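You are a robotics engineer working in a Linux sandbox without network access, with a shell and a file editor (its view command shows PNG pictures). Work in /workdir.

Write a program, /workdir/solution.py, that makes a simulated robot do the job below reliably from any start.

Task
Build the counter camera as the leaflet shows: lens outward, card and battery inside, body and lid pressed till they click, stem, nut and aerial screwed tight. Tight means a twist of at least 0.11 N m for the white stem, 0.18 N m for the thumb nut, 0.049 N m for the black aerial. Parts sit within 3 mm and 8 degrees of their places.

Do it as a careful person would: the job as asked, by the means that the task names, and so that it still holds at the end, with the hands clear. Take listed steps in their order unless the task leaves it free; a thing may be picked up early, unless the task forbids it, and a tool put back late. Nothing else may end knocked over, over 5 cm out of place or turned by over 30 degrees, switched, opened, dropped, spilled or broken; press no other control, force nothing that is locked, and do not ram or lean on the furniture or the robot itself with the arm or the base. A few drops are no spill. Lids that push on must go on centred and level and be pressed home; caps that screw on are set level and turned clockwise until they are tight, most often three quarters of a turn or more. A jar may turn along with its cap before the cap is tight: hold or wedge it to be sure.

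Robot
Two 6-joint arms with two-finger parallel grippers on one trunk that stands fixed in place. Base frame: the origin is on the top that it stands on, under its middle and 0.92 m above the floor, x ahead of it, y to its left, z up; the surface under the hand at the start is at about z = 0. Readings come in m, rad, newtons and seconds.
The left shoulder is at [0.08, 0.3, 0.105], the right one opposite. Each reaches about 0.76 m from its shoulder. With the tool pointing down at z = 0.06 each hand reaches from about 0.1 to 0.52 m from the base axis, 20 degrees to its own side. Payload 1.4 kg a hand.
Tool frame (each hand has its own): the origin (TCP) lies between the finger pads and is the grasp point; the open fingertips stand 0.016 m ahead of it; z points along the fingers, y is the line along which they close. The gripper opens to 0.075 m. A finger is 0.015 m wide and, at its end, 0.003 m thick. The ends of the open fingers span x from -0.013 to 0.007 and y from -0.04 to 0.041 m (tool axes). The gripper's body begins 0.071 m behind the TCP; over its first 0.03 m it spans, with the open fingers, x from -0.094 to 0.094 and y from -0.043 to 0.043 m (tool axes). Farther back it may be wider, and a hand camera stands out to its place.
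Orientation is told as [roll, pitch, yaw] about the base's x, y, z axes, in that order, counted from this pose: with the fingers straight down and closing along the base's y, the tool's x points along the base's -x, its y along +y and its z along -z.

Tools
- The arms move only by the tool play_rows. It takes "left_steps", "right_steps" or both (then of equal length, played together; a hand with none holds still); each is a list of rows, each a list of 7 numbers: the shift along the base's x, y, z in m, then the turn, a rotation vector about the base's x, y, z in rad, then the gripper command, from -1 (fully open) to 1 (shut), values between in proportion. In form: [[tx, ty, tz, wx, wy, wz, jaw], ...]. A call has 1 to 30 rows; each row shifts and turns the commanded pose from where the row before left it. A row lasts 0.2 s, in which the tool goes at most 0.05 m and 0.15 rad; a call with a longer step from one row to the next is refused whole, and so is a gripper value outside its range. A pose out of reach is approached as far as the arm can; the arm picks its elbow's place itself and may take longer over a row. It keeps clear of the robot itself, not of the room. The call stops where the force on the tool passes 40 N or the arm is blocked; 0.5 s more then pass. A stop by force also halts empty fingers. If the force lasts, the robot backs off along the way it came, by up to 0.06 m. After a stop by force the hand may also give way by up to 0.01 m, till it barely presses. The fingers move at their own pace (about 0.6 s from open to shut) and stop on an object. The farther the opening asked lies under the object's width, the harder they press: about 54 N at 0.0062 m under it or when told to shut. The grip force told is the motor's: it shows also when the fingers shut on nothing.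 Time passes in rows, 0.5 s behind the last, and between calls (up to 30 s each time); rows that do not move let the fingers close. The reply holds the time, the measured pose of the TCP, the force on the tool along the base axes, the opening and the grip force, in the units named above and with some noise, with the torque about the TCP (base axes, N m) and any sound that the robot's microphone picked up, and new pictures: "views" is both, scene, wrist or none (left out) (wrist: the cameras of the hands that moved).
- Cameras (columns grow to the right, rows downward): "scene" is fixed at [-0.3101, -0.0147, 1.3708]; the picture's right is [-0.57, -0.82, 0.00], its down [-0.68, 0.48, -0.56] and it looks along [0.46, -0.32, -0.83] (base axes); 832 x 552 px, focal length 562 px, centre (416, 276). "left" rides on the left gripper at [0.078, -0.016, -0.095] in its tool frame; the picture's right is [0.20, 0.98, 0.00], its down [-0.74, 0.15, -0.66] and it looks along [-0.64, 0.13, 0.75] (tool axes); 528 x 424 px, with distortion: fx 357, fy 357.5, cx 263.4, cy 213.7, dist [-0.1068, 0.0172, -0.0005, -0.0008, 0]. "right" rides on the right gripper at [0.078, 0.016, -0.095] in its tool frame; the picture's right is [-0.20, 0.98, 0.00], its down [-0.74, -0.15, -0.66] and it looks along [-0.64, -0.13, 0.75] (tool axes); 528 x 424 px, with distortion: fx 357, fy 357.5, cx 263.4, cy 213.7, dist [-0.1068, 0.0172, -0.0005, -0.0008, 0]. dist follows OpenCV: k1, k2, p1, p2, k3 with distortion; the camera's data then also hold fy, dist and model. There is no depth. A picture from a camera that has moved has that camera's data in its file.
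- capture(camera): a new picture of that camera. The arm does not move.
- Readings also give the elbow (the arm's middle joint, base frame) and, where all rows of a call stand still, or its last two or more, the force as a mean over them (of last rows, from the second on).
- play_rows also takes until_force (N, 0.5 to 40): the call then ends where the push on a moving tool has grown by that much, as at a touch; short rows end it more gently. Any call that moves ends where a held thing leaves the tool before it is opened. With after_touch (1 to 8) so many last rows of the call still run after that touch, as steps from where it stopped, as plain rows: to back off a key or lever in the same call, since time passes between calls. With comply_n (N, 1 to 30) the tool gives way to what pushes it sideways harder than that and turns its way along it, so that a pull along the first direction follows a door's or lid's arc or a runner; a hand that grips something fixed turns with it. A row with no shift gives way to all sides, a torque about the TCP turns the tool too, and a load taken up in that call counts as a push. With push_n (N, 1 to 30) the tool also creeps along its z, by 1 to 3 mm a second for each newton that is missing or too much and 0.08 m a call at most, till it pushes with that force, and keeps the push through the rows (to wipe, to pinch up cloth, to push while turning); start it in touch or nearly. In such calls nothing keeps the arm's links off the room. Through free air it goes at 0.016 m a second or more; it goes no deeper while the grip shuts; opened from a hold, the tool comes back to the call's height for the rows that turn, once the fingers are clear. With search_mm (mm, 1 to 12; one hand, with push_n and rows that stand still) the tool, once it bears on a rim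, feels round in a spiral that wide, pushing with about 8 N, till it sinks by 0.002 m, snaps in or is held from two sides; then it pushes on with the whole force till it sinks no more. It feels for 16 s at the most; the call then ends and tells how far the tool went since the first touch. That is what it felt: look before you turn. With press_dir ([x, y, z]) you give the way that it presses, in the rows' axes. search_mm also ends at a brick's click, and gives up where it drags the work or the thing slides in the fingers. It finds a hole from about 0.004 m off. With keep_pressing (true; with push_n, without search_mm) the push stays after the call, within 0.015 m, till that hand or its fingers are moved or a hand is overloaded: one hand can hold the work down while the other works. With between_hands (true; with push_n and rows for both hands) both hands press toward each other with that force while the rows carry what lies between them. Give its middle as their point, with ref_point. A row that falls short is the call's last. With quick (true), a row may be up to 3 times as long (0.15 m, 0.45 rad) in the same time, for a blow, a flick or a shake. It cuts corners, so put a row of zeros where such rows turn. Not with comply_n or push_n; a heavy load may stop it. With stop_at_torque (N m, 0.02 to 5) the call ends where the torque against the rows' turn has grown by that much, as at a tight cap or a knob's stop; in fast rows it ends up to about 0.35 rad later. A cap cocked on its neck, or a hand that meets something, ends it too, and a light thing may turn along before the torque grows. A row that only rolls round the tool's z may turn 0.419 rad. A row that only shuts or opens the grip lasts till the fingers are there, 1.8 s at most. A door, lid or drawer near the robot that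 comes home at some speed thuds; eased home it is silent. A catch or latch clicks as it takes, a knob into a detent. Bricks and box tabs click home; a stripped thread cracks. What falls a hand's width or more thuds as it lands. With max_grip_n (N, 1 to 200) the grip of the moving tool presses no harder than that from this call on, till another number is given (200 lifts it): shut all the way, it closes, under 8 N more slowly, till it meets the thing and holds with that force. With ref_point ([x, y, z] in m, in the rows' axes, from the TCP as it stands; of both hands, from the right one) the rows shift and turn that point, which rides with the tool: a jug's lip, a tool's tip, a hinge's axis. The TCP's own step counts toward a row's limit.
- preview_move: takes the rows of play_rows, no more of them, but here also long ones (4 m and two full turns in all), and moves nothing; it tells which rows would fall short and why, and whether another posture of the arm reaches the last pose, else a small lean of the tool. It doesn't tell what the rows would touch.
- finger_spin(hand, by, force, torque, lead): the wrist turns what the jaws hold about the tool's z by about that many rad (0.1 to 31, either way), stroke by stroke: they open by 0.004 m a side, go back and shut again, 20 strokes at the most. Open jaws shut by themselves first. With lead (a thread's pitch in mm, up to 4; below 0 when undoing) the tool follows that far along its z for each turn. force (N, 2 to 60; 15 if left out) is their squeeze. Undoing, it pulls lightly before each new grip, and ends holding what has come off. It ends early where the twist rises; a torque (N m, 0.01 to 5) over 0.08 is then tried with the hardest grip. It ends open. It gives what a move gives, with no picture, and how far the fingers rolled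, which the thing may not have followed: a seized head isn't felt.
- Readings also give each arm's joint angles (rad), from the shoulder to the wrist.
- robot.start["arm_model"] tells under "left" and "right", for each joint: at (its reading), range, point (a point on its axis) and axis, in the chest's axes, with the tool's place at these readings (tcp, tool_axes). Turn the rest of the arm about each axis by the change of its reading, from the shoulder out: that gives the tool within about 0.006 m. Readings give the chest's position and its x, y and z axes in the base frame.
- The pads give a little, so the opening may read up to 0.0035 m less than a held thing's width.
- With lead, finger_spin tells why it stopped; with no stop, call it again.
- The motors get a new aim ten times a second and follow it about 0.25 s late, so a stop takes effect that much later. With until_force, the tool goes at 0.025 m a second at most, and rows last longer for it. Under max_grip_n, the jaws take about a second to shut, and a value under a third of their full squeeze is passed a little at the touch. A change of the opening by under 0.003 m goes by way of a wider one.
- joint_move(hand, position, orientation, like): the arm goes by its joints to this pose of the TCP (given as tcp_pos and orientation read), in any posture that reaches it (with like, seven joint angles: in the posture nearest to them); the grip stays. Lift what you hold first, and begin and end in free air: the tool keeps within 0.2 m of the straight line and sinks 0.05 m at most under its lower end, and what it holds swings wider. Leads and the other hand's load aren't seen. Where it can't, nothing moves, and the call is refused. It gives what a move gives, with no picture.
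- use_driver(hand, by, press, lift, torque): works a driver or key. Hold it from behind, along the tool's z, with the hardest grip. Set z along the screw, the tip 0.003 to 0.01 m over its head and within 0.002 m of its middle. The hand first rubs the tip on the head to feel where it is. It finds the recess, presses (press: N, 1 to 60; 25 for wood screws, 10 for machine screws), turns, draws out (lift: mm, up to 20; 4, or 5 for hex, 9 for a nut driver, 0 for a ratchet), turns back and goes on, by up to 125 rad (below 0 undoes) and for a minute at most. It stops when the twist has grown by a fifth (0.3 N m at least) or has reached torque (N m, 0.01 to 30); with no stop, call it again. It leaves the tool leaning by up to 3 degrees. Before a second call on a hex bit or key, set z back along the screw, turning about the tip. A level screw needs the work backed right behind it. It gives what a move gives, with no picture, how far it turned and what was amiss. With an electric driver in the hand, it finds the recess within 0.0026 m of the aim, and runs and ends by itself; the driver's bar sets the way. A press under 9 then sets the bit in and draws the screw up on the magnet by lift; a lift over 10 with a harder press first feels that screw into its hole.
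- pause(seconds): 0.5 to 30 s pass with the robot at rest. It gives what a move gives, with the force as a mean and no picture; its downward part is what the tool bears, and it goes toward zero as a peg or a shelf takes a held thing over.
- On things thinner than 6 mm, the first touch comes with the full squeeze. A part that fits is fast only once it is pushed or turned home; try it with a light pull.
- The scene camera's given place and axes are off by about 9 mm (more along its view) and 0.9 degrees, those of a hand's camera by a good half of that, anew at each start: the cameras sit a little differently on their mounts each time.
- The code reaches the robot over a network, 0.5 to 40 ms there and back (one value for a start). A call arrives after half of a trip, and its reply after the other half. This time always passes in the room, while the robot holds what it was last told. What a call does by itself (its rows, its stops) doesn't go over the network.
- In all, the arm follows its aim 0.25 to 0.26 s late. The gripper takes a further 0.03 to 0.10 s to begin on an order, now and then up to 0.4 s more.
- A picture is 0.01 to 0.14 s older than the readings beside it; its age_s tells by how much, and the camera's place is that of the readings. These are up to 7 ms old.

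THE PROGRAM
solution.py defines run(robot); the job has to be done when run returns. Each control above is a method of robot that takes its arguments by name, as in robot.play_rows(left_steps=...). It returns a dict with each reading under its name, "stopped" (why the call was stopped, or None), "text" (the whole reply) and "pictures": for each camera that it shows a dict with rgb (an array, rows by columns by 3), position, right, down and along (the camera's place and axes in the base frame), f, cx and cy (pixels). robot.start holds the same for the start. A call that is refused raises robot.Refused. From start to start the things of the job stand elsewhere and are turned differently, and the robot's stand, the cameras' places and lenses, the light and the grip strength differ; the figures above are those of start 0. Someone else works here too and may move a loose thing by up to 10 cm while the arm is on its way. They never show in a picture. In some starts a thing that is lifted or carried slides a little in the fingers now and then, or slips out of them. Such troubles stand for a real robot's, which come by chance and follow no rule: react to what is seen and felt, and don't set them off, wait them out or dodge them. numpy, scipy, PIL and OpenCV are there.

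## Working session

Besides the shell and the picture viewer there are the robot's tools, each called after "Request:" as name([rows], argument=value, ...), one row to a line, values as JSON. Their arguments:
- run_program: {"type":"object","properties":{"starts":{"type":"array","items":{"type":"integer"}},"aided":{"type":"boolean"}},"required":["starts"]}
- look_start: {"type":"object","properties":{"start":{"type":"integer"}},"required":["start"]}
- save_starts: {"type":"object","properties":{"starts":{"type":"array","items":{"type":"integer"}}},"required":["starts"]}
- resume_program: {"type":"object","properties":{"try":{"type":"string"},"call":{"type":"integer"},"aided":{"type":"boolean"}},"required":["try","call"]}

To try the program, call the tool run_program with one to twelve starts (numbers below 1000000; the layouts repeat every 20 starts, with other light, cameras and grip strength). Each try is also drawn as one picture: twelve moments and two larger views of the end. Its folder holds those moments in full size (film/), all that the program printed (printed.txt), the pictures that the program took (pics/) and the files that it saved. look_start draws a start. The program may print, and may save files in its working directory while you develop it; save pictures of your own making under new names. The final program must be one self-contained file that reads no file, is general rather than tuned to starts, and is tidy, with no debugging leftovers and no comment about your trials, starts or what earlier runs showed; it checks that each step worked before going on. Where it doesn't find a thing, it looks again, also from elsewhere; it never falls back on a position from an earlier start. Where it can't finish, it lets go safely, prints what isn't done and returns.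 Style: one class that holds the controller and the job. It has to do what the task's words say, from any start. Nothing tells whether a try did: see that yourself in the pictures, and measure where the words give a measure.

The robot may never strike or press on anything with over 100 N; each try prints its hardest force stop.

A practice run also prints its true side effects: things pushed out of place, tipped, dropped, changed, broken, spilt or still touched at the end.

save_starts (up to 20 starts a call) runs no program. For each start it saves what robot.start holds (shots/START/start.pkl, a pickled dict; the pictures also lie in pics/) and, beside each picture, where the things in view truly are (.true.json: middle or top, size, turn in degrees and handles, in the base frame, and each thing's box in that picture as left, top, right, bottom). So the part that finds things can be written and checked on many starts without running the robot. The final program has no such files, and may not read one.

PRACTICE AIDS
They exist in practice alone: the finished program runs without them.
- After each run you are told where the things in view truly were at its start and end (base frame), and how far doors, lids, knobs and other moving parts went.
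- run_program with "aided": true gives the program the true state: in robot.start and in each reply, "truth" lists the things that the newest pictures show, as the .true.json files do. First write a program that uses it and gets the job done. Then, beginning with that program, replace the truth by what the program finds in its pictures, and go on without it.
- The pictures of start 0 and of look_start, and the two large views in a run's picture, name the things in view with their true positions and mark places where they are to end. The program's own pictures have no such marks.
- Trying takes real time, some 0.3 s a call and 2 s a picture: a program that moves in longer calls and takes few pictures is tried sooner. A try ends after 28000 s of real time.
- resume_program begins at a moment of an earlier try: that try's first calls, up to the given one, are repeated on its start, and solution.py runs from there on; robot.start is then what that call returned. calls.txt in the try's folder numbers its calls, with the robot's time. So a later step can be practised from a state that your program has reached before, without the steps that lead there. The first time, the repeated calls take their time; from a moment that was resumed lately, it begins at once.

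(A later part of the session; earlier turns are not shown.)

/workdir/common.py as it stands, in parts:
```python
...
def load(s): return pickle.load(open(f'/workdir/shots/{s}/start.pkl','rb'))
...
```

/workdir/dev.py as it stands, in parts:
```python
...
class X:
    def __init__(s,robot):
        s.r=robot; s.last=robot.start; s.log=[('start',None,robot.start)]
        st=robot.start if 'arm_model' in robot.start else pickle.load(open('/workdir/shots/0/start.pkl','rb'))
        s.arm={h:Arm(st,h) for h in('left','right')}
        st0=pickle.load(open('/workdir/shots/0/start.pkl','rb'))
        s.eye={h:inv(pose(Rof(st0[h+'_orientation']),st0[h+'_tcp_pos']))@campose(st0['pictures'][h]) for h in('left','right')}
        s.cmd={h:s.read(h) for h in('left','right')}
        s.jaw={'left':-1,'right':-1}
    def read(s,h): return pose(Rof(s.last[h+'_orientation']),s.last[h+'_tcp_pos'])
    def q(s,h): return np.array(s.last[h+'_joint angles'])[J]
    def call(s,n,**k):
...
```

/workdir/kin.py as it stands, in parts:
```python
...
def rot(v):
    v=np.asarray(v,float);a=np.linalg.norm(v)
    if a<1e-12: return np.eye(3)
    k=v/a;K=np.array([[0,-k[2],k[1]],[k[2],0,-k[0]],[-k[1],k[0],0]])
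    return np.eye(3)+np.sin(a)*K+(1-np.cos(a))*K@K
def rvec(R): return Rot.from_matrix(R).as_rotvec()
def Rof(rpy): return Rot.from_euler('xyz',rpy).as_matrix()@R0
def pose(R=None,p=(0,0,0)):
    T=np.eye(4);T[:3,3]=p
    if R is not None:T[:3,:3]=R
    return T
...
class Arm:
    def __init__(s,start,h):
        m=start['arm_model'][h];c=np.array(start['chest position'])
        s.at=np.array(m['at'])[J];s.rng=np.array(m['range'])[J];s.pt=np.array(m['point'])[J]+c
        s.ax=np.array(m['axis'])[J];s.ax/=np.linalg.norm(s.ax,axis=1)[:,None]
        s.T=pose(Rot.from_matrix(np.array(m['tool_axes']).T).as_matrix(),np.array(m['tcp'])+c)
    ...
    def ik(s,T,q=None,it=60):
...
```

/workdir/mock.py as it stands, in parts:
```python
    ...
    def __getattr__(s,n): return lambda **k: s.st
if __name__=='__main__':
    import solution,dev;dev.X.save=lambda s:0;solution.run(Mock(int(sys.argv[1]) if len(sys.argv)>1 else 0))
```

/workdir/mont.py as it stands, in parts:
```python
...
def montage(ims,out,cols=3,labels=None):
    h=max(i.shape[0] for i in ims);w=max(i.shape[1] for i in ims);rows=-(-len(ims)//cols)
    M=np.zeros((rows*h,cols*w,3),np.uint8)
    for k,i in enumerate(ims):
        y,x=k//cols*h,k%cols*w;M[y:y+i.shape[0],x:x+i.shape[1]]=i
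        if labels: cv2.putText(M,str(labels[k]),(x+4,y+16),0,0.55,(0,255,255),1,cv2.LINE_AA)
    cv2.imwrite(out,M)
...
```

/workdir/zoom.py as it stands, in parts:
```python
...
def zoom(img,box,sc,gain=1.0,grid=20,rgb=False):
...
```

View /workdir/v/a.png

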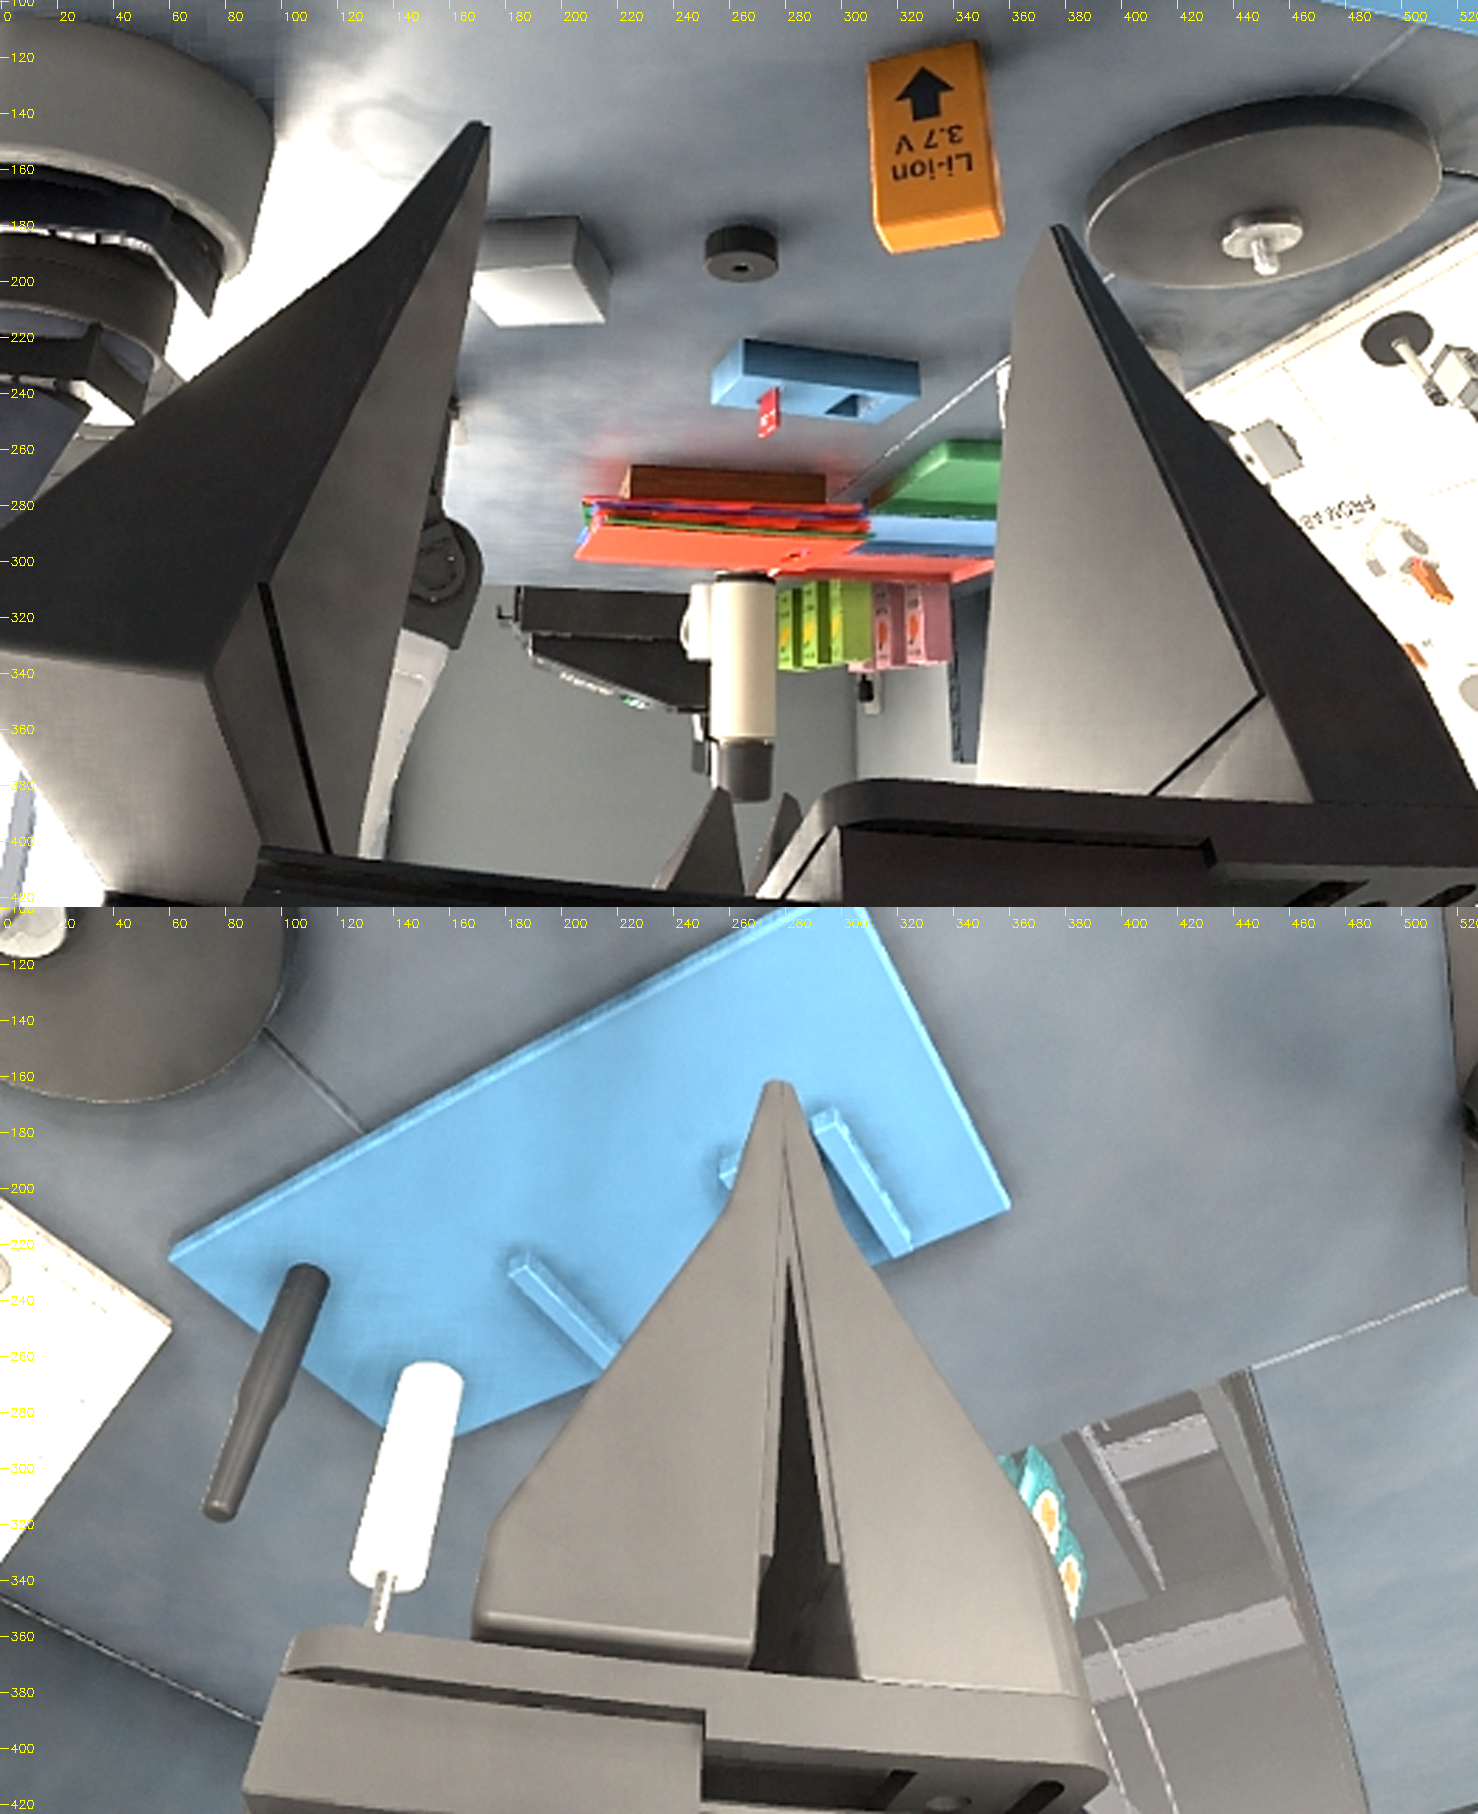

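```bash
cd /workdir; cat > vis.py <<'E'
import numpy as np,cv2
from types import SimpleNamespace as NS
from kin import *
inv=np.linalg.inv
X_,Y_,Z_=np.eye(3)
def unit(v): return v/np.maximum(np.linalg.norm(v,axis=-1,keepdims=True),1e-12)
def apply(T,p): return p@T[:3,:3].T+T[:3,3]
def spread(a,b,n): return a+(b-a)*((np.arange(n)+.5)/n)[:,None]
def box(x,y,z,soft=0.,hollow=False,n=None):
    lo,hi=np.array([x,y,z]).T/1e3;soft/=1e3;rows=[]
    sg=-1 if hollow else 1
    for k in range(3):
        i,j=(k+1)%3,(k+2)%3
        cnt=n or int(np.clip(round((hi[k]-lo[k])/.003),2,24))
        for si in(-1,1):
            for sj in(-1,1):
                n1,n2=np.eye(3)[i]*si,np.eye(3)[j]*sj
                c=(lo+hi)/2+(n1+n2)*((hi-lo)/2-soft)
                h=np.eye(3)[k]*max((hi[k]-lo[k])/2-soft-.0005,0)
                if hollow:
                    if k==2 or n1[2]+n2[2]<0:continue
                    n1,n2=[v if v[2] else -v for v in(n1,n2)]
                rows+=[np.r_[p,np.eye(3)[k],n1,n2,soft,0] for p in spread(c-h,c+h,cnt)]
    return NS(kind='box',lo=lo,hi=hi,hollow=hollow,edges=np.array(rows),frame=np.eye(4))
def rod(r,z,at=(0,0),soft=0.,hollow=False,top=None,frame=None,rims=(0,1),n=None):
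    r0,r1=r/1e3,(top or r)/1e3;z0,z1=np.array(z)/1e3;soft/=1e3;rows=[]
    F=pose(None,[at[0]/1e3,at[1]/1e3,0]) if frame is None else frame
    cnt=n or int(np.clip(round(r*2.2),12,90))
    a=(np.arange(cnt)+.5)*2*np.pi/cnt;rad=np.c_[np.cos(a),np.sin(a),0*a]
    for e in ((1,) if hollow else rims):
        rr,zz,s=((r0,z0+soft,-1),(r1,z1-soft,1))[e]
        rows+=[np.r_[d*(rr-soft)+Z_*zz,-d[1],d[0],0,Z_*s,-d if hollow else d,soft,0] for d in rad]
    if not hollow:
        m=n or int(np.clip(round((z1-z0)/.003),2,24))
        for zz,rr in spread(np.array([z0+soft+.0003,r0]),np.array([z1-soft-.0003,r1]),m):
            rows+=[np.r_[Z_*zz,Z_,np.zeros(6),rr,s] for s in(-1,1)]
    E=np.array(rows);E[:,:3]=apply(F,E[:,:3])
    for k in(3,6,9):E[:,k:k+3]=E[:,k:k+3]@F[:3,:3].T
    return NS(kind='rod',r=min(r0,r1),lo=np.array([-r0,-r0,z0]),hi=np.array([r0,r0,z1]),hollow=hollow,edges=E,frame=F)
def shape(*solids):
    return NS(solids=solids,edges=np.vstack([s.edges for s in solids]),owner=np.concatenate([[i]*len(s.edges) for i,s in enumerate(solids)]))
def crossing(s,eye,pts,grow=0.):
    Fi=inv(s.frame);p=apply(Fi,pts);d=apply(Fi,eye)-p;d=np.where(np.abs(d)<1e-9,1e-9,d)
    a,b=(s.lo-grow-p)/d,(s.hi+grow-p)/d
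    t0,t1=np.minimum(a,b).max(1),np.maximum(a,b).min(1)
    if s.kind=='rod':
        A=(d[:,:2]**2).sum(1);B=(p[:,:2]*d[:,:2]).sum(1);C=(p[:,:2]**2).sum(1)-(s.r+grow)**2
        D=B*B-A*C;q=np.sqrt(np.maximum(D,0))
        t0=np.maximum(t0,(-B-q)/A);t1=np.where(D>0,np.minimum(t1,(-B+q)/A),-1)
    return np.maximum(t0,0),np.minimum(t1,1)
def hidden(sh,eye,pts,owner=None,grow=-.0003):
    out=np.zeros(len(pts),bool);holes=[crossing(s,eye,pts,.0006) for s in sh.solids if s.hollow]
    for i,s in enumerate(sh.solids):
        if s.hollow:continue
        t0,t1=crossing(s,eye,pts,grow);hit=t1>t0
        for h0,h1 in holes:hit&=~((h0<=t0+1e-9)&(h1>=t1))
        if owner is not None:hit&=owner!=i
        out|=hit
    return out
def edgepoints(E,eye):
    c,t,n1,n2,r,side=E[:,:3],E[:,3:6],E[:,6:9],E[:,9:12],E[:,12],E[:,13]
    v=eye-c;across=unit(np.cross(t,v));f1,f2=(n1*unit(v)).sum(1),(n2*unit(v)).sum(1)
    rim=(side!=0)|(np.minimum(f1,f2)<.06)
    across*=np.where(side!=0,side,np.sign((across*(n1+n2)).sum(1)+1e-12))[:,None]
    toward=np.cross(across,t);toward*=np.sign((toward*v).sum(1))[:,None]
    s=(r/np.maximum((toward*v).sum(1),r+1e-6))[:,None]
    p=c+r[:,None]*np.where(rim[:,None],across*np.sqrt(1-s*s)+toward*s,unit(n1+n2))
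    return p,t,across,rim,(side!=0)|(np.maximum(f1,f2)>.06)
def project(pic,X):
    x,y=X[...,0]/X[...,2],X[...,1]/X[...,2];k1,k2,p1,p2,k3=pic.dist
    r=np.minimum(x*x+y*y,1.8);g=1+r*(k1+r*(k2+r*k3))
    return np.stack([pic.cx+pic.f*(x*g+2*p1*x*y+p2*(r+2*x*x)),pic.cy+pic.fy*(y*g+p1*(r+2*y*y)+2*p2*x*y)],-1)
def pixel_jac(pic,X):
    return np.stack([(project(pic,X+1e-5*d)-project(pic,X-1e-5*d))/2e-5 for d in np.eye(3)],-1)
def rays(pic,uv):
    K=np.array([[pic.f,0,pic.cx],[0,pic.fy,pic.cy],[0,0,1]])
    p=cv2.undistortPoints(np.asarray(uv,float).reshape(-1,1,2),K,np.asarray(pic.dist,float))[:,0]
    return np.c_[p,np.ones(len(p))]
def sample(img,uv):
    s=uv.shape[:-1];u=uv.reshape(s[0],-1,2).astype(np.float32)
    return cv2.remap(img,u[...,0],u[...,1],cv2.INTER_LINEAR,borderMode=cv2.BORDER_REPLICATE).reshape(*s,-1)
def mkpic(p):
    M=np.array([p['right'],p['down'],p['along']]).T
    img=cv2.GaussianBlur(np.sqrt(p['rgb'].astype(np.float32)+8)*16,(0,0),.7)
    return NS(rgb=p['rgb'],img=img,f=p['f'],fy=p.get('fy',p['f']),cx=p['cx'],cy=p['cy'],dist=np.array(p.get('dist',np.zeros(5))),T=pose(Rot.from_matrix(M).as_matrix(),p['position']))
def strength(pic,uv,n,reach,step=.5):
    s=np.arange(-reach-.5,reach+.51,step);t=n[:,::-1]*[1,-1]
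    P=uv[:,None,None]+s[None,:,None,None]*n[:,None,None]+np.array([-1.5,0,1.5])[None,None,:,None]*t[:,None,None]
    v=sample(pic.img,P).mean(2);k=int(round(1/step))
    return s[k//2:len(s)-k+k//2]+(k%2)*step/2,np.linalg.norm(v[:,k:]-v[:,:-k],axis=2)
def match(pic,uv,n,sigma,floor=2.5):
    reach=float(np.ceil(np.clip(3*np.max(sigma),2.5,14)));s,g=strength(pic,uv,n,reach)
    m=g[:,1:-1];peak=(m>=g[:,:-2])&(m>g[:,2:])&(m>floor)
    val=np.where(peak,np.minimum(m,25)**.7*np.exp(-.5*(s[1:-1]/np.reshape(np.maximum(sigma,1.2),(-1,1)))**2),0)
    k=val.argmax(1)+1;i=np.arange(len(k));a,b,c=g[i,k-1],g[i,k],g[i,k+1]
    return s[k]+.25*(a-c)/np.minimum(a-2*b+c,-1e-6),np.where(val.max(1)>0,b,0)
E
cat > models.py <<'E'
from vis import *
P0=dict(f_h=15,f_soft=1.5,f_r=62,f_hr=15,f_hz=23,f_sr=4,f_sz=34,
 s_r=11,s_h=77,s_sr=3,s_top=101,s_soft=.8,
 a_r=7,a_z1=42,a_z2=52,a_r2=5,a_r3=4.5,a_top=88,
 n_r=15,n_h=15,n_hole=3.5,
 m_by=44,m_br=13,m_bh=14,m_hole=3.5,m_nw=11,m_nh=6,m_cx=24.5,m_cy0=-57,m_cy1=-2,m_ch=12,m_wall=3,
 b_x=28,b_y0=-30,b_y1=38,b_z0=8,b_z1=58,b_soft=1.,c_x=25,c_y0=-27,c_y1=17,c_z=63,g_y=28,g_r=3,g_z=72,
 y_x=19,y_y0=-22,y_y1=0,k_x=14,k_y0=7,k_y1=12,p_x=21,p_y0=-20,p_y1=28,l_z=33,l_r=19,l_t=3,l_r2=9,l_t2=8,
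 d_x=28,d_y=25,d_h=23,d_soft=.5,t_x=17,t_y=9,t_h=57,t_soft=1.,r_x=12,r_y=1,r_h=32,
 o_x=60,o_y=120,o_h=8,o_soft=.8,q_x=26,q_y=50,q_h=20,q_soft=.8,q_px=18,q_py0=15,q_py1=35,
 o_r1=25,o_r2=-55,o_r3=-80,o_rx0=-55,o_rx1=0,o_rw=3,o_rh=20,o_rh1=16)
def build(P):
    p=NS(**P);pm=lambda v:(-v,v);S={}
    S['foot']=shape(rod(p.f_r,(0,p.f_h),soft=p.f_soft,n=80),rod(p.f_hr,(p.f_h,p.f_hz),n=32),rod(p.f_sr,(p.f_hz,p.f_sz),rims=(1,),soft=1,n=8))
    S['stem']=shape(rod(p.s_r,(0,p.s_h),soft=p.s_soft,n=24),rod(p.s_sr,(p.s_h,p.s_top),soft=.5,n=8))
    S['aerial']=shape(rod(p.a_r,(0,p.a_z1),rims=(0,),n=14),rod(p.a_r,(p.a_z1,p.a_z2),top=p.a_r2,rims=(),n=4),rod(p.a_r2,(p.a_z2,p.a_top),top=p.a_r3,rims=(1,),soft=1,n=12))
    S['nut']=shape(rod(p.n_r,(0,p.n_h),n=30),rod(p.n_hole,(-1,p.n_h),hollow=True,n=12))
    S['arm']=shape(rod(p.m_br,(0,p.m_bh),(0,p.m_by),n=28),rod(p.m_hole,(-1,p.m_bh),(0,p.m_by),hollow=True,n=12),box(pm(p.m_nw),(p.m_cy1,p.m_by-7),(0,p.m_nh),n=8),
        box(pm(p.m_cx),(p.m_cy0,p.m_cy1),(0,p.m_ch),n=12))
    F=lambda:pose(rot([np.pi/2,0,0]),[0,p.b_y0/1e3,p.l_z/1e3])
    S['body']=shape(box(pm(p.b_x),(p.b_y0,p.b_y1),(p.b_z0,p.b_z1),p.b_soft,n=14),box(pm(p.c_x),(p.c_y0,p.c_y1),(p.b_z1,p.c_z),n=12),rod(p.g_r,(p.b_z1,p.g_z),(0,p.g_y),soft=1,n=8),
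        box(pm(p.y_x),(p.y_y0,p.y_y1),(20,p.c_z),hollow=True,n=8),box(pm(p.k_x),(p.k_y0,p.k_y1),(40,p.c_z),hollow=True,n=6),box(pm(p.p_x),(p.p_y0,p.p_y1),(0,p.b_z0),n=8),
        rod(p.l_r,(0,p.l_t),frame=F(),n=32),rod(p.l_r2,(p.l_t,p.l_t2),frame=F(),n=18))
    S['lid']=shape(box(pm(p.d_x),pm(p.d_y),(0,p.d_h),p.d_soft,n=12))
    S['battery']=shape(box(pm(p.t_x),pm(p.t_y),(0,p.t_h),p.t_soft,n=10))
    S['card']=shape(box(pm(p.r_x),pm(p.r_y),(0,p.r_h),n=8))
    S['board']=shape(box(pm(p.o_x),pm(p.o_y),(0,p.o_h),p.o_soft,n=24),*[box((p.o_rx0,p.o_rx1),(y-p.o_rw,y+p.o_rw),(p.o_h,h),n=6) for y,h in((p.o_r1,p.o_rh1),(p.o_r2,p.o_rh),(p.o_r3,p.o_rh))])
    S['block']=shape(box(pm(p.q_x),pm(p.q_y),(0,p.q_h),p.q_soft,n=14),box(pm(p.q_px),(p.q_py0,p.q_py1),(5,p.q_h),hollow=True,n=6))
    return S
NAMES={'round black foot':'foot','grey arm':'arm','red memory card':'card','orange battery':'battery','white stem':'stem','thumb nut':'nut','white camera body':'body','grey lid':'lid','black aerial':'aerial','blue parts board':'board','blue parts block':'block'}
def truepose(t):
    return pose(rot([0,0,np.radians(t['yaw'])]),[t['centre'][0],t['centre'][1],t['foot_top_z'][0]])
def fingermask(h,w):
    m=np.zeros((424,528),np.uint8);u=w/.075
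    a=np.array([[270,150],[290,150],[292,424],[80,424],[95,350],[160,310],[250,205]])*(1-u)+np.array([[160,132],[184,134],[140,424],[-150,424],[-120,330],[-20,280],[120,180]])*u
    b=np.array([[265,150],[290,150],[310,210],[385,305],[410,424],[265,424]])*(1-u)+np.array([[350,185],[388,168],[425,235],[520,335],[560,424],[335,424]])*u
    for p in(a,b,np.array([[0,400*u+345*(1-u)],[270*u+90*(1-u),365*u+345*(1-u)],[528,368],[528,424],[0,424]])):cv2.fillPoly(m,[p.astype(np.int32)],1)
    m=cv2.dilate(m,np.ones((25,25),np.uint8))
    return m if h=='left' else m[:,::-1]
E
cat > ba.py <<'E'
import pickle,sys
from models import *
def loadrun(d):
    L=pickle.load(open(f'runs/{d}/log.pkl','rb'));st=L[0][2];arms={h:Arm(st,h) for h in('left','right')};obj={};V=[];prev={}
    for n,k,r in L:
        for t in r.get('truth',[]):
            if t['name'] in NAMES and t['tilt']==0:obj[NAMES[t['name']]]=truepose(t)
        for h in('left','right'):
            if h+'_tcp_pos' not in r:continue
            T=pose(Rof(r[h+'_orientation']),r[h+'_tcp_pos']);q=arms[h].ik(T,np.array(r[h+'_joint angles'])[J])[0]
            if h in r['pictures'] and n!='start':
                p=mkpic(r['pictures'][h]);p.hand=h;p.q=q;p.tool=T;p.w=r[h+'_width'];p.mask=fingermask(h,p.w);p.dq=q-prev[h];p.C=p.T.copy();V.append(p)
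            prev[h]=q
    return NS(arms=arms,obj=obj,V=V,start=st,name=d)
def visible(S,obj,pic,C,only=None):
    out=[];Ci=inv(C)
    for k,T in obj.items():
        if only and k not in only:continue
        eye=apply(inv(T),C[:3,3]);p,t,ac,rim,ok=edgepoints(S[k].edges,eye)
        X=apply(Ci@T,p);ok&=(X[:,2]>.03)&(np.abs(X[:,:2]).max(1)<X[:,2]);
        if not ok.any():continue
        X[~ok]=[0,0,1];uv=project(pic,X);ok&=(uv>4).all(1)&(uv<[523,419]).all(1)
        u=np.clip(uv,0,[527,423]).astype(int);ok&=pic.mask[u[:,1],u[:,0]]==0
        i=np.nonzero(ok)[0]
        if not len(i):continue
        i=i[~hidden(S[k],eye,p[i],S[k].owner[i])];W=apply(T,p[i])
        keep=np.ones(len(i),bool)
        for k2,T2 in obj.items():
            if k2!=k and len(i):keep&=~hidden(S[k2],apply(inv(T2),C[:3,3]),apply(inv(T2),W))
        i=i[keep];W=W[keep]
        if not len(i):continue
        Jp=pixel_jac(pic,X[i]);R=(Ci@T)[:3,:3];tt=np.einsum('nij,nj->ni',Jp,t[i]@R.T);n=unit(tt[:,::-1]*[1,-1])
        n*=np.sign((n*np.einsum('nij,nj->ni',Jp,ac[i]@R.T)).sum(1))[:,None]
        out.append(NS(k=k,i=i,W=W,uv=uv[i],n=n,g=np.einsum('ni,nij->nj',n,Jp)@Ci[:3,:3],rim=rim[i],eye=eye))
    return out
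def cat(o,a):return np.concatenate([getattr(v,a) for v in o])
def nudge(T,d,c): R=rot(d[3:]);return pose(R,c-R@c+d[:3])@T
def coarse(S,obj,pic,C,span=48,rolls=(-.08,-.04,0,.04,.08)):
    gx=cv2.Sobel(pic.img,cv2.CV_32F,1,0)/8;gy=cv2.Sobel(pic.img,cv2.CV_32F,0,1)/8;G=[]
    for a in np.arange(8)*np.pi/8:
        g=np.linalg.norm(gx*np.cos(a)+gy*np.sin(a),axis=2);h=np.linalg.norm(-gx*np.sin(a)+gy*np.cos(a),axis=2)
        g=np.clip(g-h,0,6).astype(np.float32)*(pic.mask==0);G.append(np.pad(cv2.GaussianBlur(cv2.dilate(g,np.ones((3,3))),(0,0),2),span))
    best=(-1,C)
    for r in rolls:
        C1=C@pose(rot([0,0,r]));o=visible(S,obj,pic,C1)
        if not o:continue
        uv=cat(o,'uv').round().astype(int);n=cat(o,'n');b=np.round(np.arctan2(n[:,1],n[:,0])/(np.pi/8)).astype(int)%8
        acc=sum(G[k][v:v+2*span+1,u:u+2*span+1] for (u,v),k in zip(uv,b))/len(b)
        y,x=np.unravel_index(acc.argmax(),acc.shape)
        if acc.max()>best[0]:
            c=uv.mean(0);a,b=unit(rays(pic,[c,c+[x-span,y-span]]));best=(acc.max(),C1@pose(rot(np.cross(b,a))))
    return best[1]
def fitcam(S,obj,pic,C,sigmas=(4,3,2,1.5,1,1)):
    C0=C
    for sg in sigmas:
        o=visible(S,obj,pic,C)
        if not o or len(cat(o,'n'))<30:return C,0,0,None
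        d,st=match(pic,cat(o,'uv'),cat(o,'n'),sg);g=cat(o,'g');A=-np.c_[g,np.cross(cat(o,'W')-C[:3,3],g)];x=np.zeros(6)
        for _ in range(4):
            r=d-A@x;w=(st>0)/(1+(r/(.7*sg))**2)/sg**2;H=A.T@(A*w[:,None]);x=np.linalg.solve(H+np.diag([1/.004**2]*3+[1/.02**2]*3),A.T@(w*d))
        C=nudge(C,x,C[:3,3])
    return C,np.mean((np.abs(r)<1)&(st>0)),len(r),H
def overlay(S,obj,pic,C,box,sc,gain=1.5):
    from zoom import zoom
    z=zoom(pic.rgb,box,sc,gain,0,True)
    for o in visible(S,obj,pic,C):
        for (u,v),rim in zip((o.uv-np.maximum(box[:2],0)+.5)*sc,o.rim):cv2.circle(z,(int(u*8-4),int(v*8-4)),9,(0,255,0) if rim else (255,0,255),-1,cv2.LINE_AA,3)
    return z
if __name__=='__main__':
    S=build(P0);R=[]
    for s in(0,8,9,12,16,23):
        r=loadrun(f'005_start{s}')
        for p in r.V:
            p.C,p.ok,p.n,p.H=fitcam(S,r.obj,p,coarse(S,r.obj,p,p.T))
        print(s,' '.join('%d'%(p.ok*100) for p in r.V),flush=True)
        pickle.dump([(p.C,p.ok,p.n,p.H) for p in r.V],open(f'fit_{s}.pkl','wb'))
E
time python3 ba.py
```

```text
0 74 52 61 73 77 66 62 82 76 60 55 64 76 64 75 72 62 64 80 75 72 68 74 82 67 67 88 61 65 71 81 69 67 72 74 66 60 81 84 66 78 75 67 57 69 56 62 70 67 53 64 71 73 84 55 67 62 62 62 75 70 63 65 63 72 62 67 72 66 75 65 64 71 69 70 60 58 70 79 64 66 61 91 61 65 55 65 68 57 65
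8 67 66 60 72 75 59 67 84 66 66 80 76 83 69 58 64 70 67 66 71 71 75 78 60 62 80 65 76 77 84 70 84 51 70 78 61 66 74 76 83 81 65 63 82 70 70 44 80 48 42 75 88 64 83 40 53 63 77 67 79 71 54 85 67 57 67 46 60 57 72 72 62 48 71 82 39 55 62 64 56 60 64 47 41 65 66 56 63 63 80
9 55 54 83 77 83 74 80 62 66 62 59 59 68 60 83 50 60 82 61 60 51 69 72 64 68 64 58 79 68 76 65 71 69 68 44 75 61 59 48 47 51 64 63 80 54 57 76 48 53 59 66 53 61 57 70 55 54 31 64 56 58 49 61 52 50 56 53 75 33 49 50 58 67 46 66 50 52 40 44 50 49 77 41 57 48 48 57 46 74 42
12 70 62 81 82 66 20 39 66 63 67 73 72 80 56 24 61 85 66 64 67 52 66 57 66 73 77 57 54 56 83 64 67 63 80 72 74 70 70 67 62 84 64 76 75 66 86 67 64 73 39 67 57 78 66 55 64 58 67 56 72 82 79 73 58 68 45 53 43 73 64 63 63 62 62 71 72 67 60 68 79 62 62 70 75 45 45 77 71 67 71
16 67 55 96 82 73 66 60 75 67 67 62 35 67 81 64 75 66 63 62 66 50 77 75 65 77 67 64 59 61 63 82 70 73 64 74 64 62 59 90 81 86 70 77 64 72 42 36 43 52 47 52 82 41 59 80 52 51 57 63 49 59 69 54 52 46 66 60 49 73 39 63 38 61 32 64 77 56
23 72 80 81 52 83 76 57 78 74 74 84 75 74 59 76 80 56 40 70 65 76 71 80 69 69 70 57 61 70 78 70 60 44 63 82 76 74 60 81 64 71 72 60 79 90 78 72 66 59 53 74 77 70 71 54 58 70 52 76 77 75 71 62 59 70 66 77 72 70 72 86 69 63 68 72 72 61 71 59 73 60 60 59 73 71 64 56 62 60 66
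real	3m37.475s
user	3m32.765s
sys	0m4.476s
```

```bash
cd /workdir; cat > show.py <<'E'
from ba import *; from mont import montage
def loadall(ss):
    R=[]
    for s in ss:
        r=loadrun(f'005_start{s}')
        for p,f in zip(r.V,pickle.load(open(f'fit_{s}.pkl','rb'))):p.C,p.ok,p.n,p.H=f
        R.append(r)
    return R
def gallery(S,R,k,n=6,size=450,dots=True,seed=0):
    c=[]
    for r in R:
        for p in r.V:
            if k in r.obj and p.ok>.5:
                o=visible(S,r.obj,p,p.C,[k])
                if o and len(o[0].i)>.3*len(S[k].edges):c.append((np.linalg.norm(o[0].eye),r,p,o[0].uv))
    c.sort(key=lambda a:a[0]);ims=[]
    for d,r,p,uv in c[seed:seed+n]:
        m=(uv.min(0)+uv.max(0))/2;h=np.ptp(uv,axis=0).max()/2+8;b=[int(v) for v in(*(m-h),*(m+h))]
        ims.append(overlay(S if dots else S,r.obj if dots else {},p,p.C,b,size/(2*h),1.8 if k in('nut','foot','aerial') else 1.2)[::-1,::-1][:size,:size])
    return ims
E
python3 -c "
from show import *
R=loadall([0,8,23]);S=build(P0)
montage(sum([gallery(S,R,k,4) for k in('foot','body','arm','board')],[]),'v/a.png',4)
"
```

```text
(no output)
```

View /workdir/v/a.png

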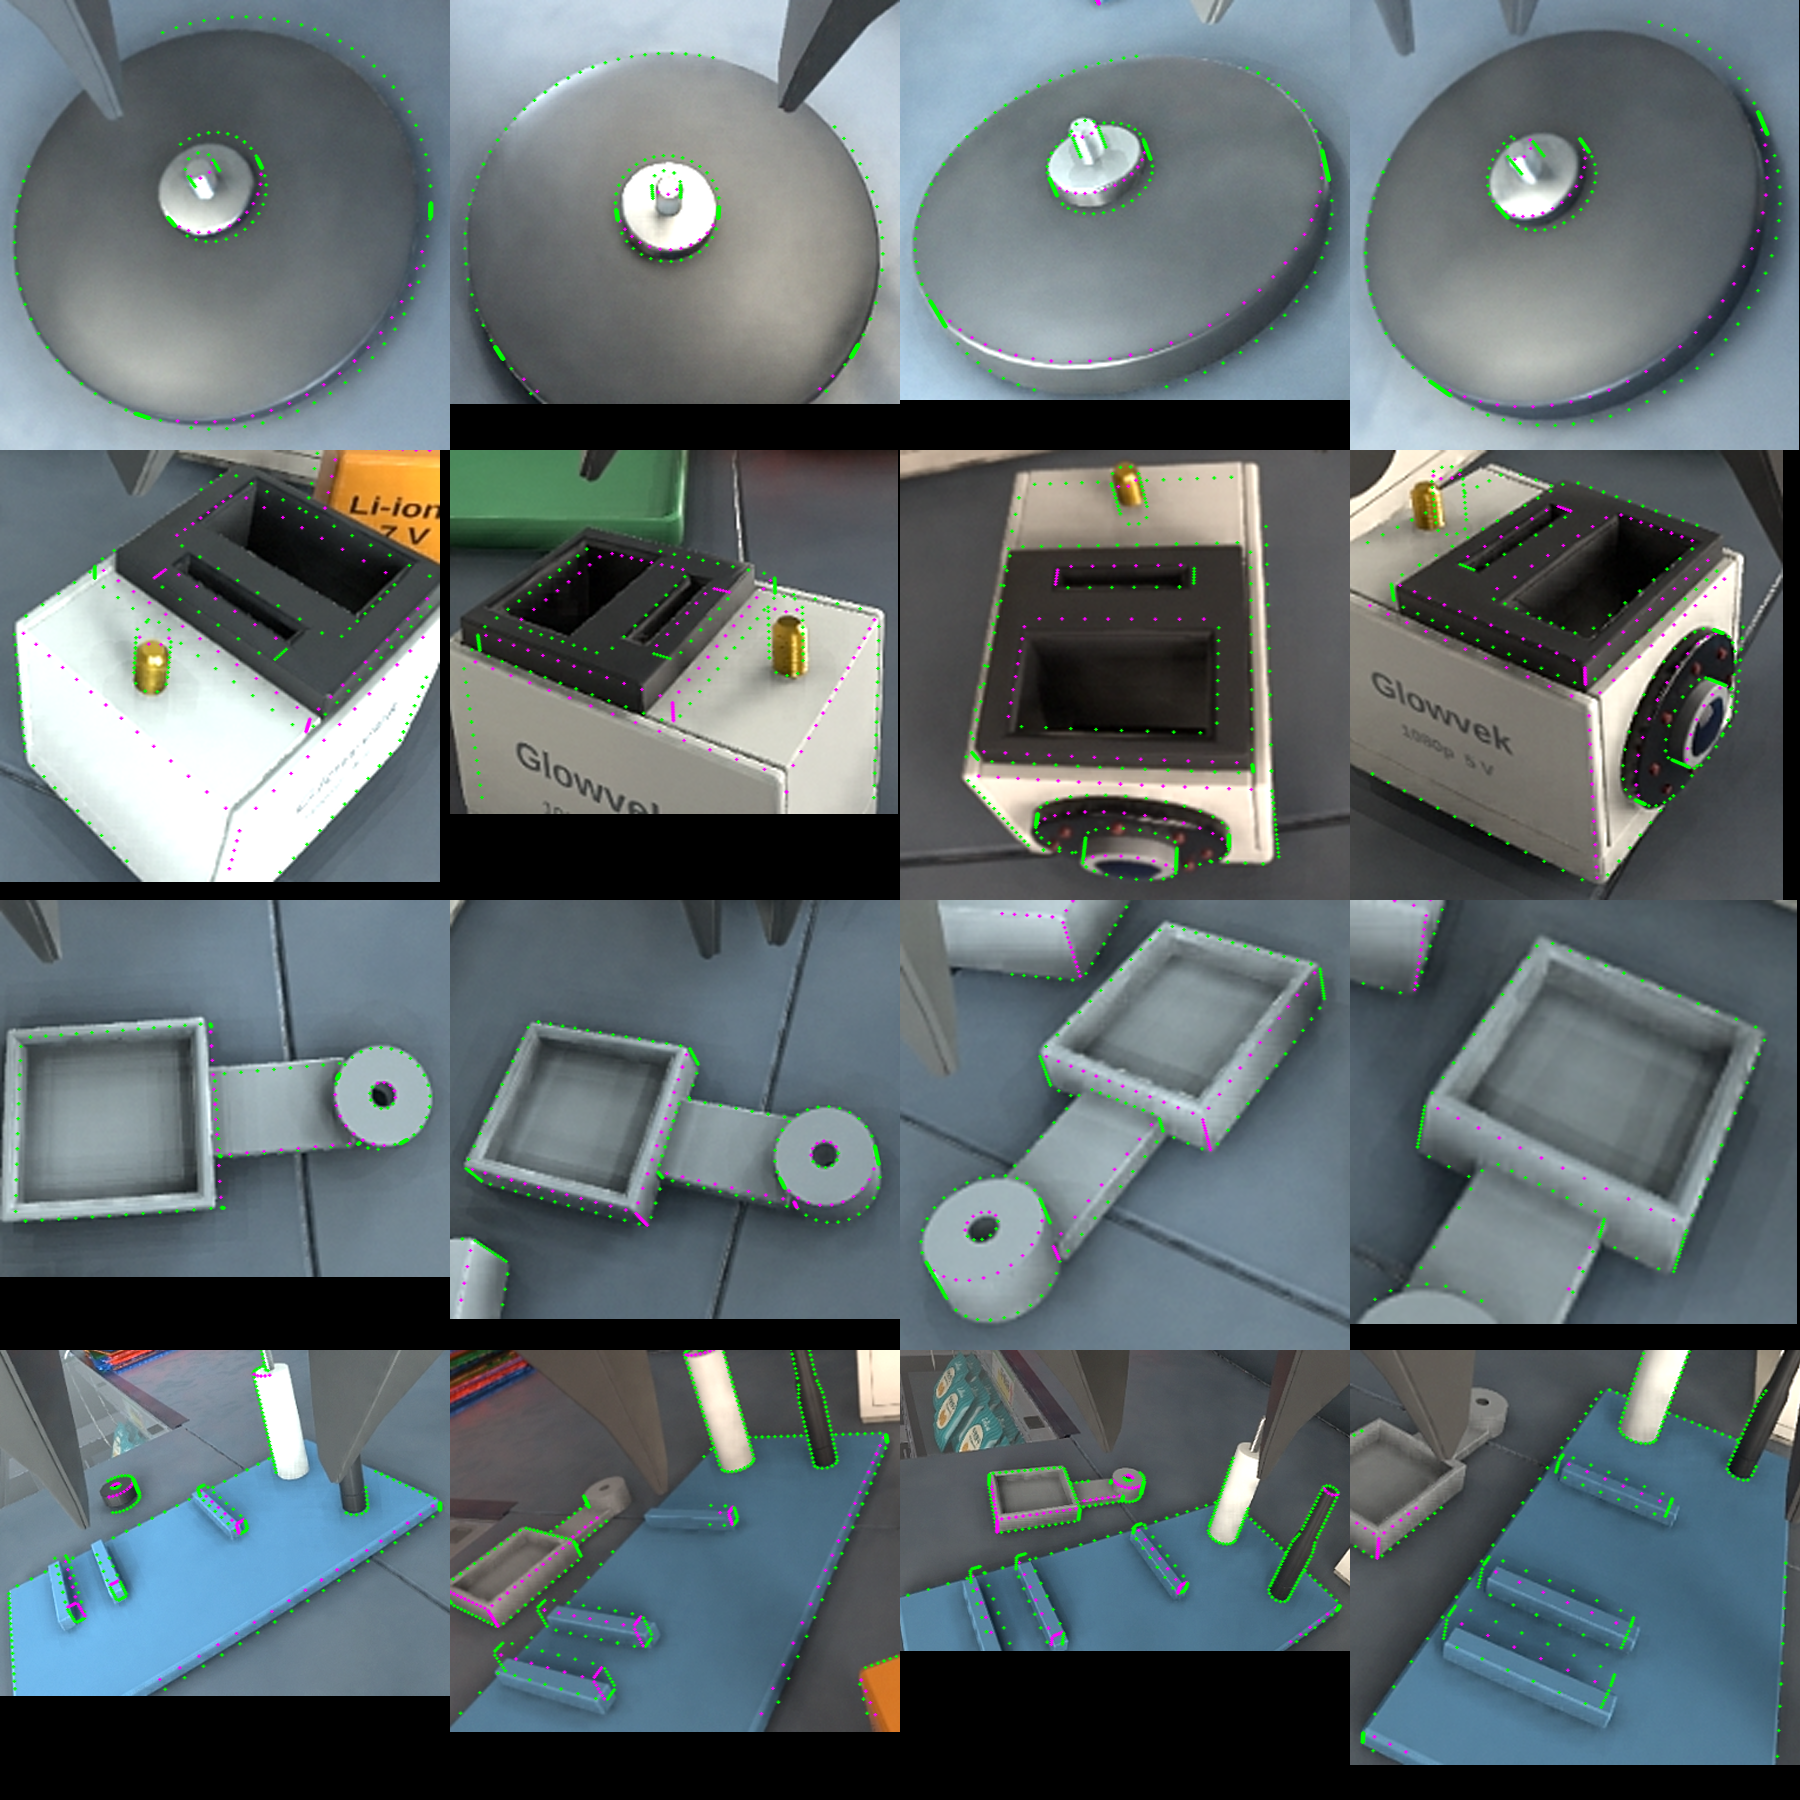

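```bash
cd /workdir; cat > ba2.py <<'E'
from show import *
import json,os
def step(P,R,sg,free,sub=1):
    S=build(P);keys=free;dS={}
    for j,k in enumerate(keys):
        S2=build({**P,k:P[k]+.05})
        for o in S:
            if not np.array_equal(S2[o].edges,S[o].edges):dS.setdefault(o,[]).append((j,S2[o].edges))
    idx={};n=len(keys)
    for r in R:
        for k in r.obj:idx[r.name,k]=n;n+=3
    H=np.zeros((n,n));b=np.zeros(n);back=[];res={}
    for r in R:
        for p in r.V[::sub]:
            if p.ok<.45:continue
            o=visible(S,r.obj,p,p.C)
            if not o:continue
            d,st=match(p,cat(o,'uv'),cat(o,'n'),sg);g=cat(o,'g');A=-np.c_[g,np.cross(cat(o,'W')-p.C[:3,3],g)];B=np.zeros((len(d),n));a=0;w=(st>0)/(1+(d/(.6*sg))**2)**2/.7**2
            for v in o:
                T=r.obj[v.k];sl=slice(a,a+len(v.i));a+=len(v.i);p0=edgepoints(S[v.k].edges[v.i],v.eye)[0]
                for j,E in dS.get(v.k,[]):B[sl,j]=(((edgepoints(E[v.i],v.eye)[0]-p0)@T[:3,:3].T)*v.g).sum(1)/.05
                i=idx[r.name,v.k];B[sl,i:i+2]=v.g[:,:2];B[sl,i+2]=np.cross(v.W-T[:3,3],v.g)[:,2]
                w[sl]*=np.where(v.rim,1,.4)*min(1,.22/np.linalg.norm(v.eye))**2
                res.setdefault(v.k,[]).append(np.where(st[sl]>0,d[sl],9))
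            Hc=A.T@(A*w[:,None])+np.diag([1/.003**2]*3+[1/.01**2]*3);Hx=A.T@(B*w[:,None]);bc=A.T@(w*d);Hi=inv(Hc)
            H+=B.T@(B*w[:,None])-Hx.T@Hi@Hx;b+=B.T@(w*d)-Hx.T@Hi@bc;back.append((p,Hi,Hx,bc));p.H=Hc;p.ok=np.mean((np.abs(d)<1)&(st>0)) if sg<1.6 else p.ok
    H*=.1;b*=.1
    for j in range(len(keys)):H[j,j]+=1/1.5**2
    for r in R:
        for k,T in r.obj.items():
            i=idx[r.name,k];T0=r.true[k];e=np.r_[T0[:2,3]-T[:2,3],rvec(T0[:3,:3]@T[:3,:3].T)[2]];W=1/np.array([.0004,.0004,.006])**2
            H[i:i+3,i:i+3]+=np.diag(W);b[i:i+3]+=W*e
    x=np.linalg.solve(H,b)
    for j,k in enumerate(keys):P[k]+=x[j]
    for r in R:
        for k,T in r.obj.items():
            i=idx[r.name,k];r.obj[k]=nudge(T,np.r_[x[i:i+2],0,0,0,x[i+2]],T[:3,3])
    for p,Hi,Hx,bc in back:p.C=nudge(p.C,Hi@(bc-Hx@x),p.C[:3,3])
    print(sg,{k:'%.2f'%np.mean(np.abs(np.concatenate(v))<.7) for k,v in res.items()},flush=True)
def savestate(P,R):pickle.dump((P,{r.name:(r.obj,[(p.C,p.ok,p.n,p.H) for p in r.V]) for r in R}),open('state.pkl','wb'))
def loadstate(ss):
    P,D=pickle.load(open('state.pkl','rb'));R=[]
    for s in ss:
        r=loadrun(f'005_start{s}');r.true=dict(r.obj);r.obj,F=D[r.name]
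        for p,f in zip(r.V,F):p.C,p.ok,p.n,p.H=f
        R.append(r)
    return {**P0,**P},R
if __name__=='__main__':
    P=dict(P0);P.update(f_r=60,f_hr=14,f_h=14,f_hz=21,o_rh=13,o_rh1=13,b_z1=60,c_z=65,c_y1=14,g_z=72,g_y=27,m_ch=13)
    R=loadall([0,8,23])
    for r in R:r.true=dict(r.obj)
    free=[k for k in P if k not in('o_h',)]
    for sg in(4,4,3,3,2,2,1.5,1.5):step(P,R,sg,free)
    savestate(P,R);print({k:round(float(v),1) for k,v in P.items()})
E
time python3 ba2.py
```

```text
4 {'foot': '0.20', 'battery': '0.49', 'nut': '0.56', 'body': '0.35', 'lid': '0.59', 'board': '0.38', 'card': '0.55', 'block': '0.59', 'arm': '0.60', 'stem': '0.70', 'aerial': '0.66'}
4 {'foot': '0.38', 'battery': '0.59', 'nut': '0.71', 'body': '0.41', 'lid': '0.68', 'board': '0.44', 'card': '0.58', 'block': '0.67', 'arm': '0.68', 'stem': '0.80', 'aerial': '0.84'}
3 {'foot': '0.61', 'battery': '0.63', 'nut': '0.74', 'body': '0.46', 'lid': '0.72', 'board': '0.48', 'card': '0.61', 'block': '0.70', 'arm': '0.71', 'stem': '0.81', 'aerial': '0.87'}
3 {'foot': '0.67', 'battery': '0.64', 'nut': '0.74', 'body': '0.49', 'lid': '0.73', 'board': '0.49', 'card': '0.62', 'block': '0.72', 'arm': '0.72', 'stem': '0.81', 'aerial': '0.87'}
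2 {'foot': '0.71', 'battery': '0.67', 'nut': '0.76', 'body': '0.54', 'lid': '0.75', 'board': '0.53', 'card': '0.65', 'block': '0.74', 'arm': '0.75', 'stem': '0.82', 'aerial': '0.88'}
2 {'foot': '0.72', 'battery': '0.68', 'nut': '0.77', 'body': '0.56', 'lid': '0.75', 'board': '0.53', 'card': '0.65', 'block': '0.75', 'arm': '0.75', 'stem': '0.83', 'aerial': '0.88'}
1.5 {'foot': '0.74', 'battery': '0.69', 'nut': '0.77', 'body': '0.60', 'lid': '0.76', 'board': '0.54', 'card': '0.68', 'block': '0.77', 'arm': '0.76', 'stem': '0.83', 'aerial': '0.89'}
1.5 {'foot': '0.74', 'battery': '0.70', 'nut': '0.77', 'body': '0.61', 'lid': '0.76', 'board': '0.55', 'card': '0.69', 'block': '0.77', 'arm': '0.76', 'stem': '0.83', 'aerial': '0.89'}
{'f_h': 12.9, 'f_soft': 1.9, 'f_r': 61.8, 'f_hr': 13.5, 'f_hz': 21.5, 'f_sr': 3.4, 'f_sz': 33.7, 's_r': 11.0, 's_h': 74.8, 's_sr': 2.7, 's_top': 100.2, 's_soft': 0.4, 'a_r': 6.7, 'a_z1': 42.0, 'a_z2': 52.0, 'a_r2': 5.5, 'a_r3': 4.2, 'a_top': 87.2, 'n_r': 14.4, 'n_h': 15.0, 'n_hole': 3.0, 'm_by': 44.3, 'm_br': 12.9, 'm_bh': 13.7, 'm_hole': 3.0, 'm_nw': 11.8, 'm_nh': 5.5, 'm_cx': 24.3, 'm_cy0': -57.0, 'm_cy1': -2.6, 'm_ch': 13.6, 'm_wall': 3.0, 'b_x': 27.7, 'b_y0': -32.4, 'b_y1': 38.1, 'b_z0': 9.5, 'b_z1': 61.0, 'b_soft': -0.4, 'c_x': 24.6, 'c_y0': -28.9, 'c_y1': 12.9, 'c_z': 67.0, 'g_y': 27.4, 'g_r': 1.9, 'g_z': 72.6, 'y_x': 17.9, 'y_y0': -25.3, 'y_y1': 2.2, 'k_x': 13.3, 'k_y0': 5.8, 'k_y1': 12.5, 'p_x': 19.1, 'p_y0': -19.6, 'p_y1': 25.6, 'l_z': 35.4, 'l_r': 19.5, 'l_t': 3.2, 'l_r2': 9.4, 'l_t2': 7.2, 'd_x': 27.9, 'd_y': 25.0, 'd_h': 23.0, 'd_soft': 1.5, 't_x': 17.0, 't_y': 9.1, 't_h': 57.0, 't_soft': 2.2, 'r_x': 12.0, 'r_y': 1.0, 'r_h': 31.5, 'o_x': 59.6, 'o_y': 119.6, 'o_h': 8.0, 'o_soft': 1.7, 'q_x': 25.9, 'q_y': 49.7, 'q_h': 19.8, 'q_soft': 0.7,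 'q_px': 18.6, 'q_py0': 13.4, 'q_py1': 34.0, 'o_r1': 22.9, 'o_r2': -54.6, 'o_r3': -80.1, 'o_rx0': -55.5, 'o_rx1': 1.6, 'o_rw': 2.5, 'o_rh': 12.3, 'o_rh1': 12.6}
real	2m0.844s
user	3m20.940s
sys	0m1.264s
```

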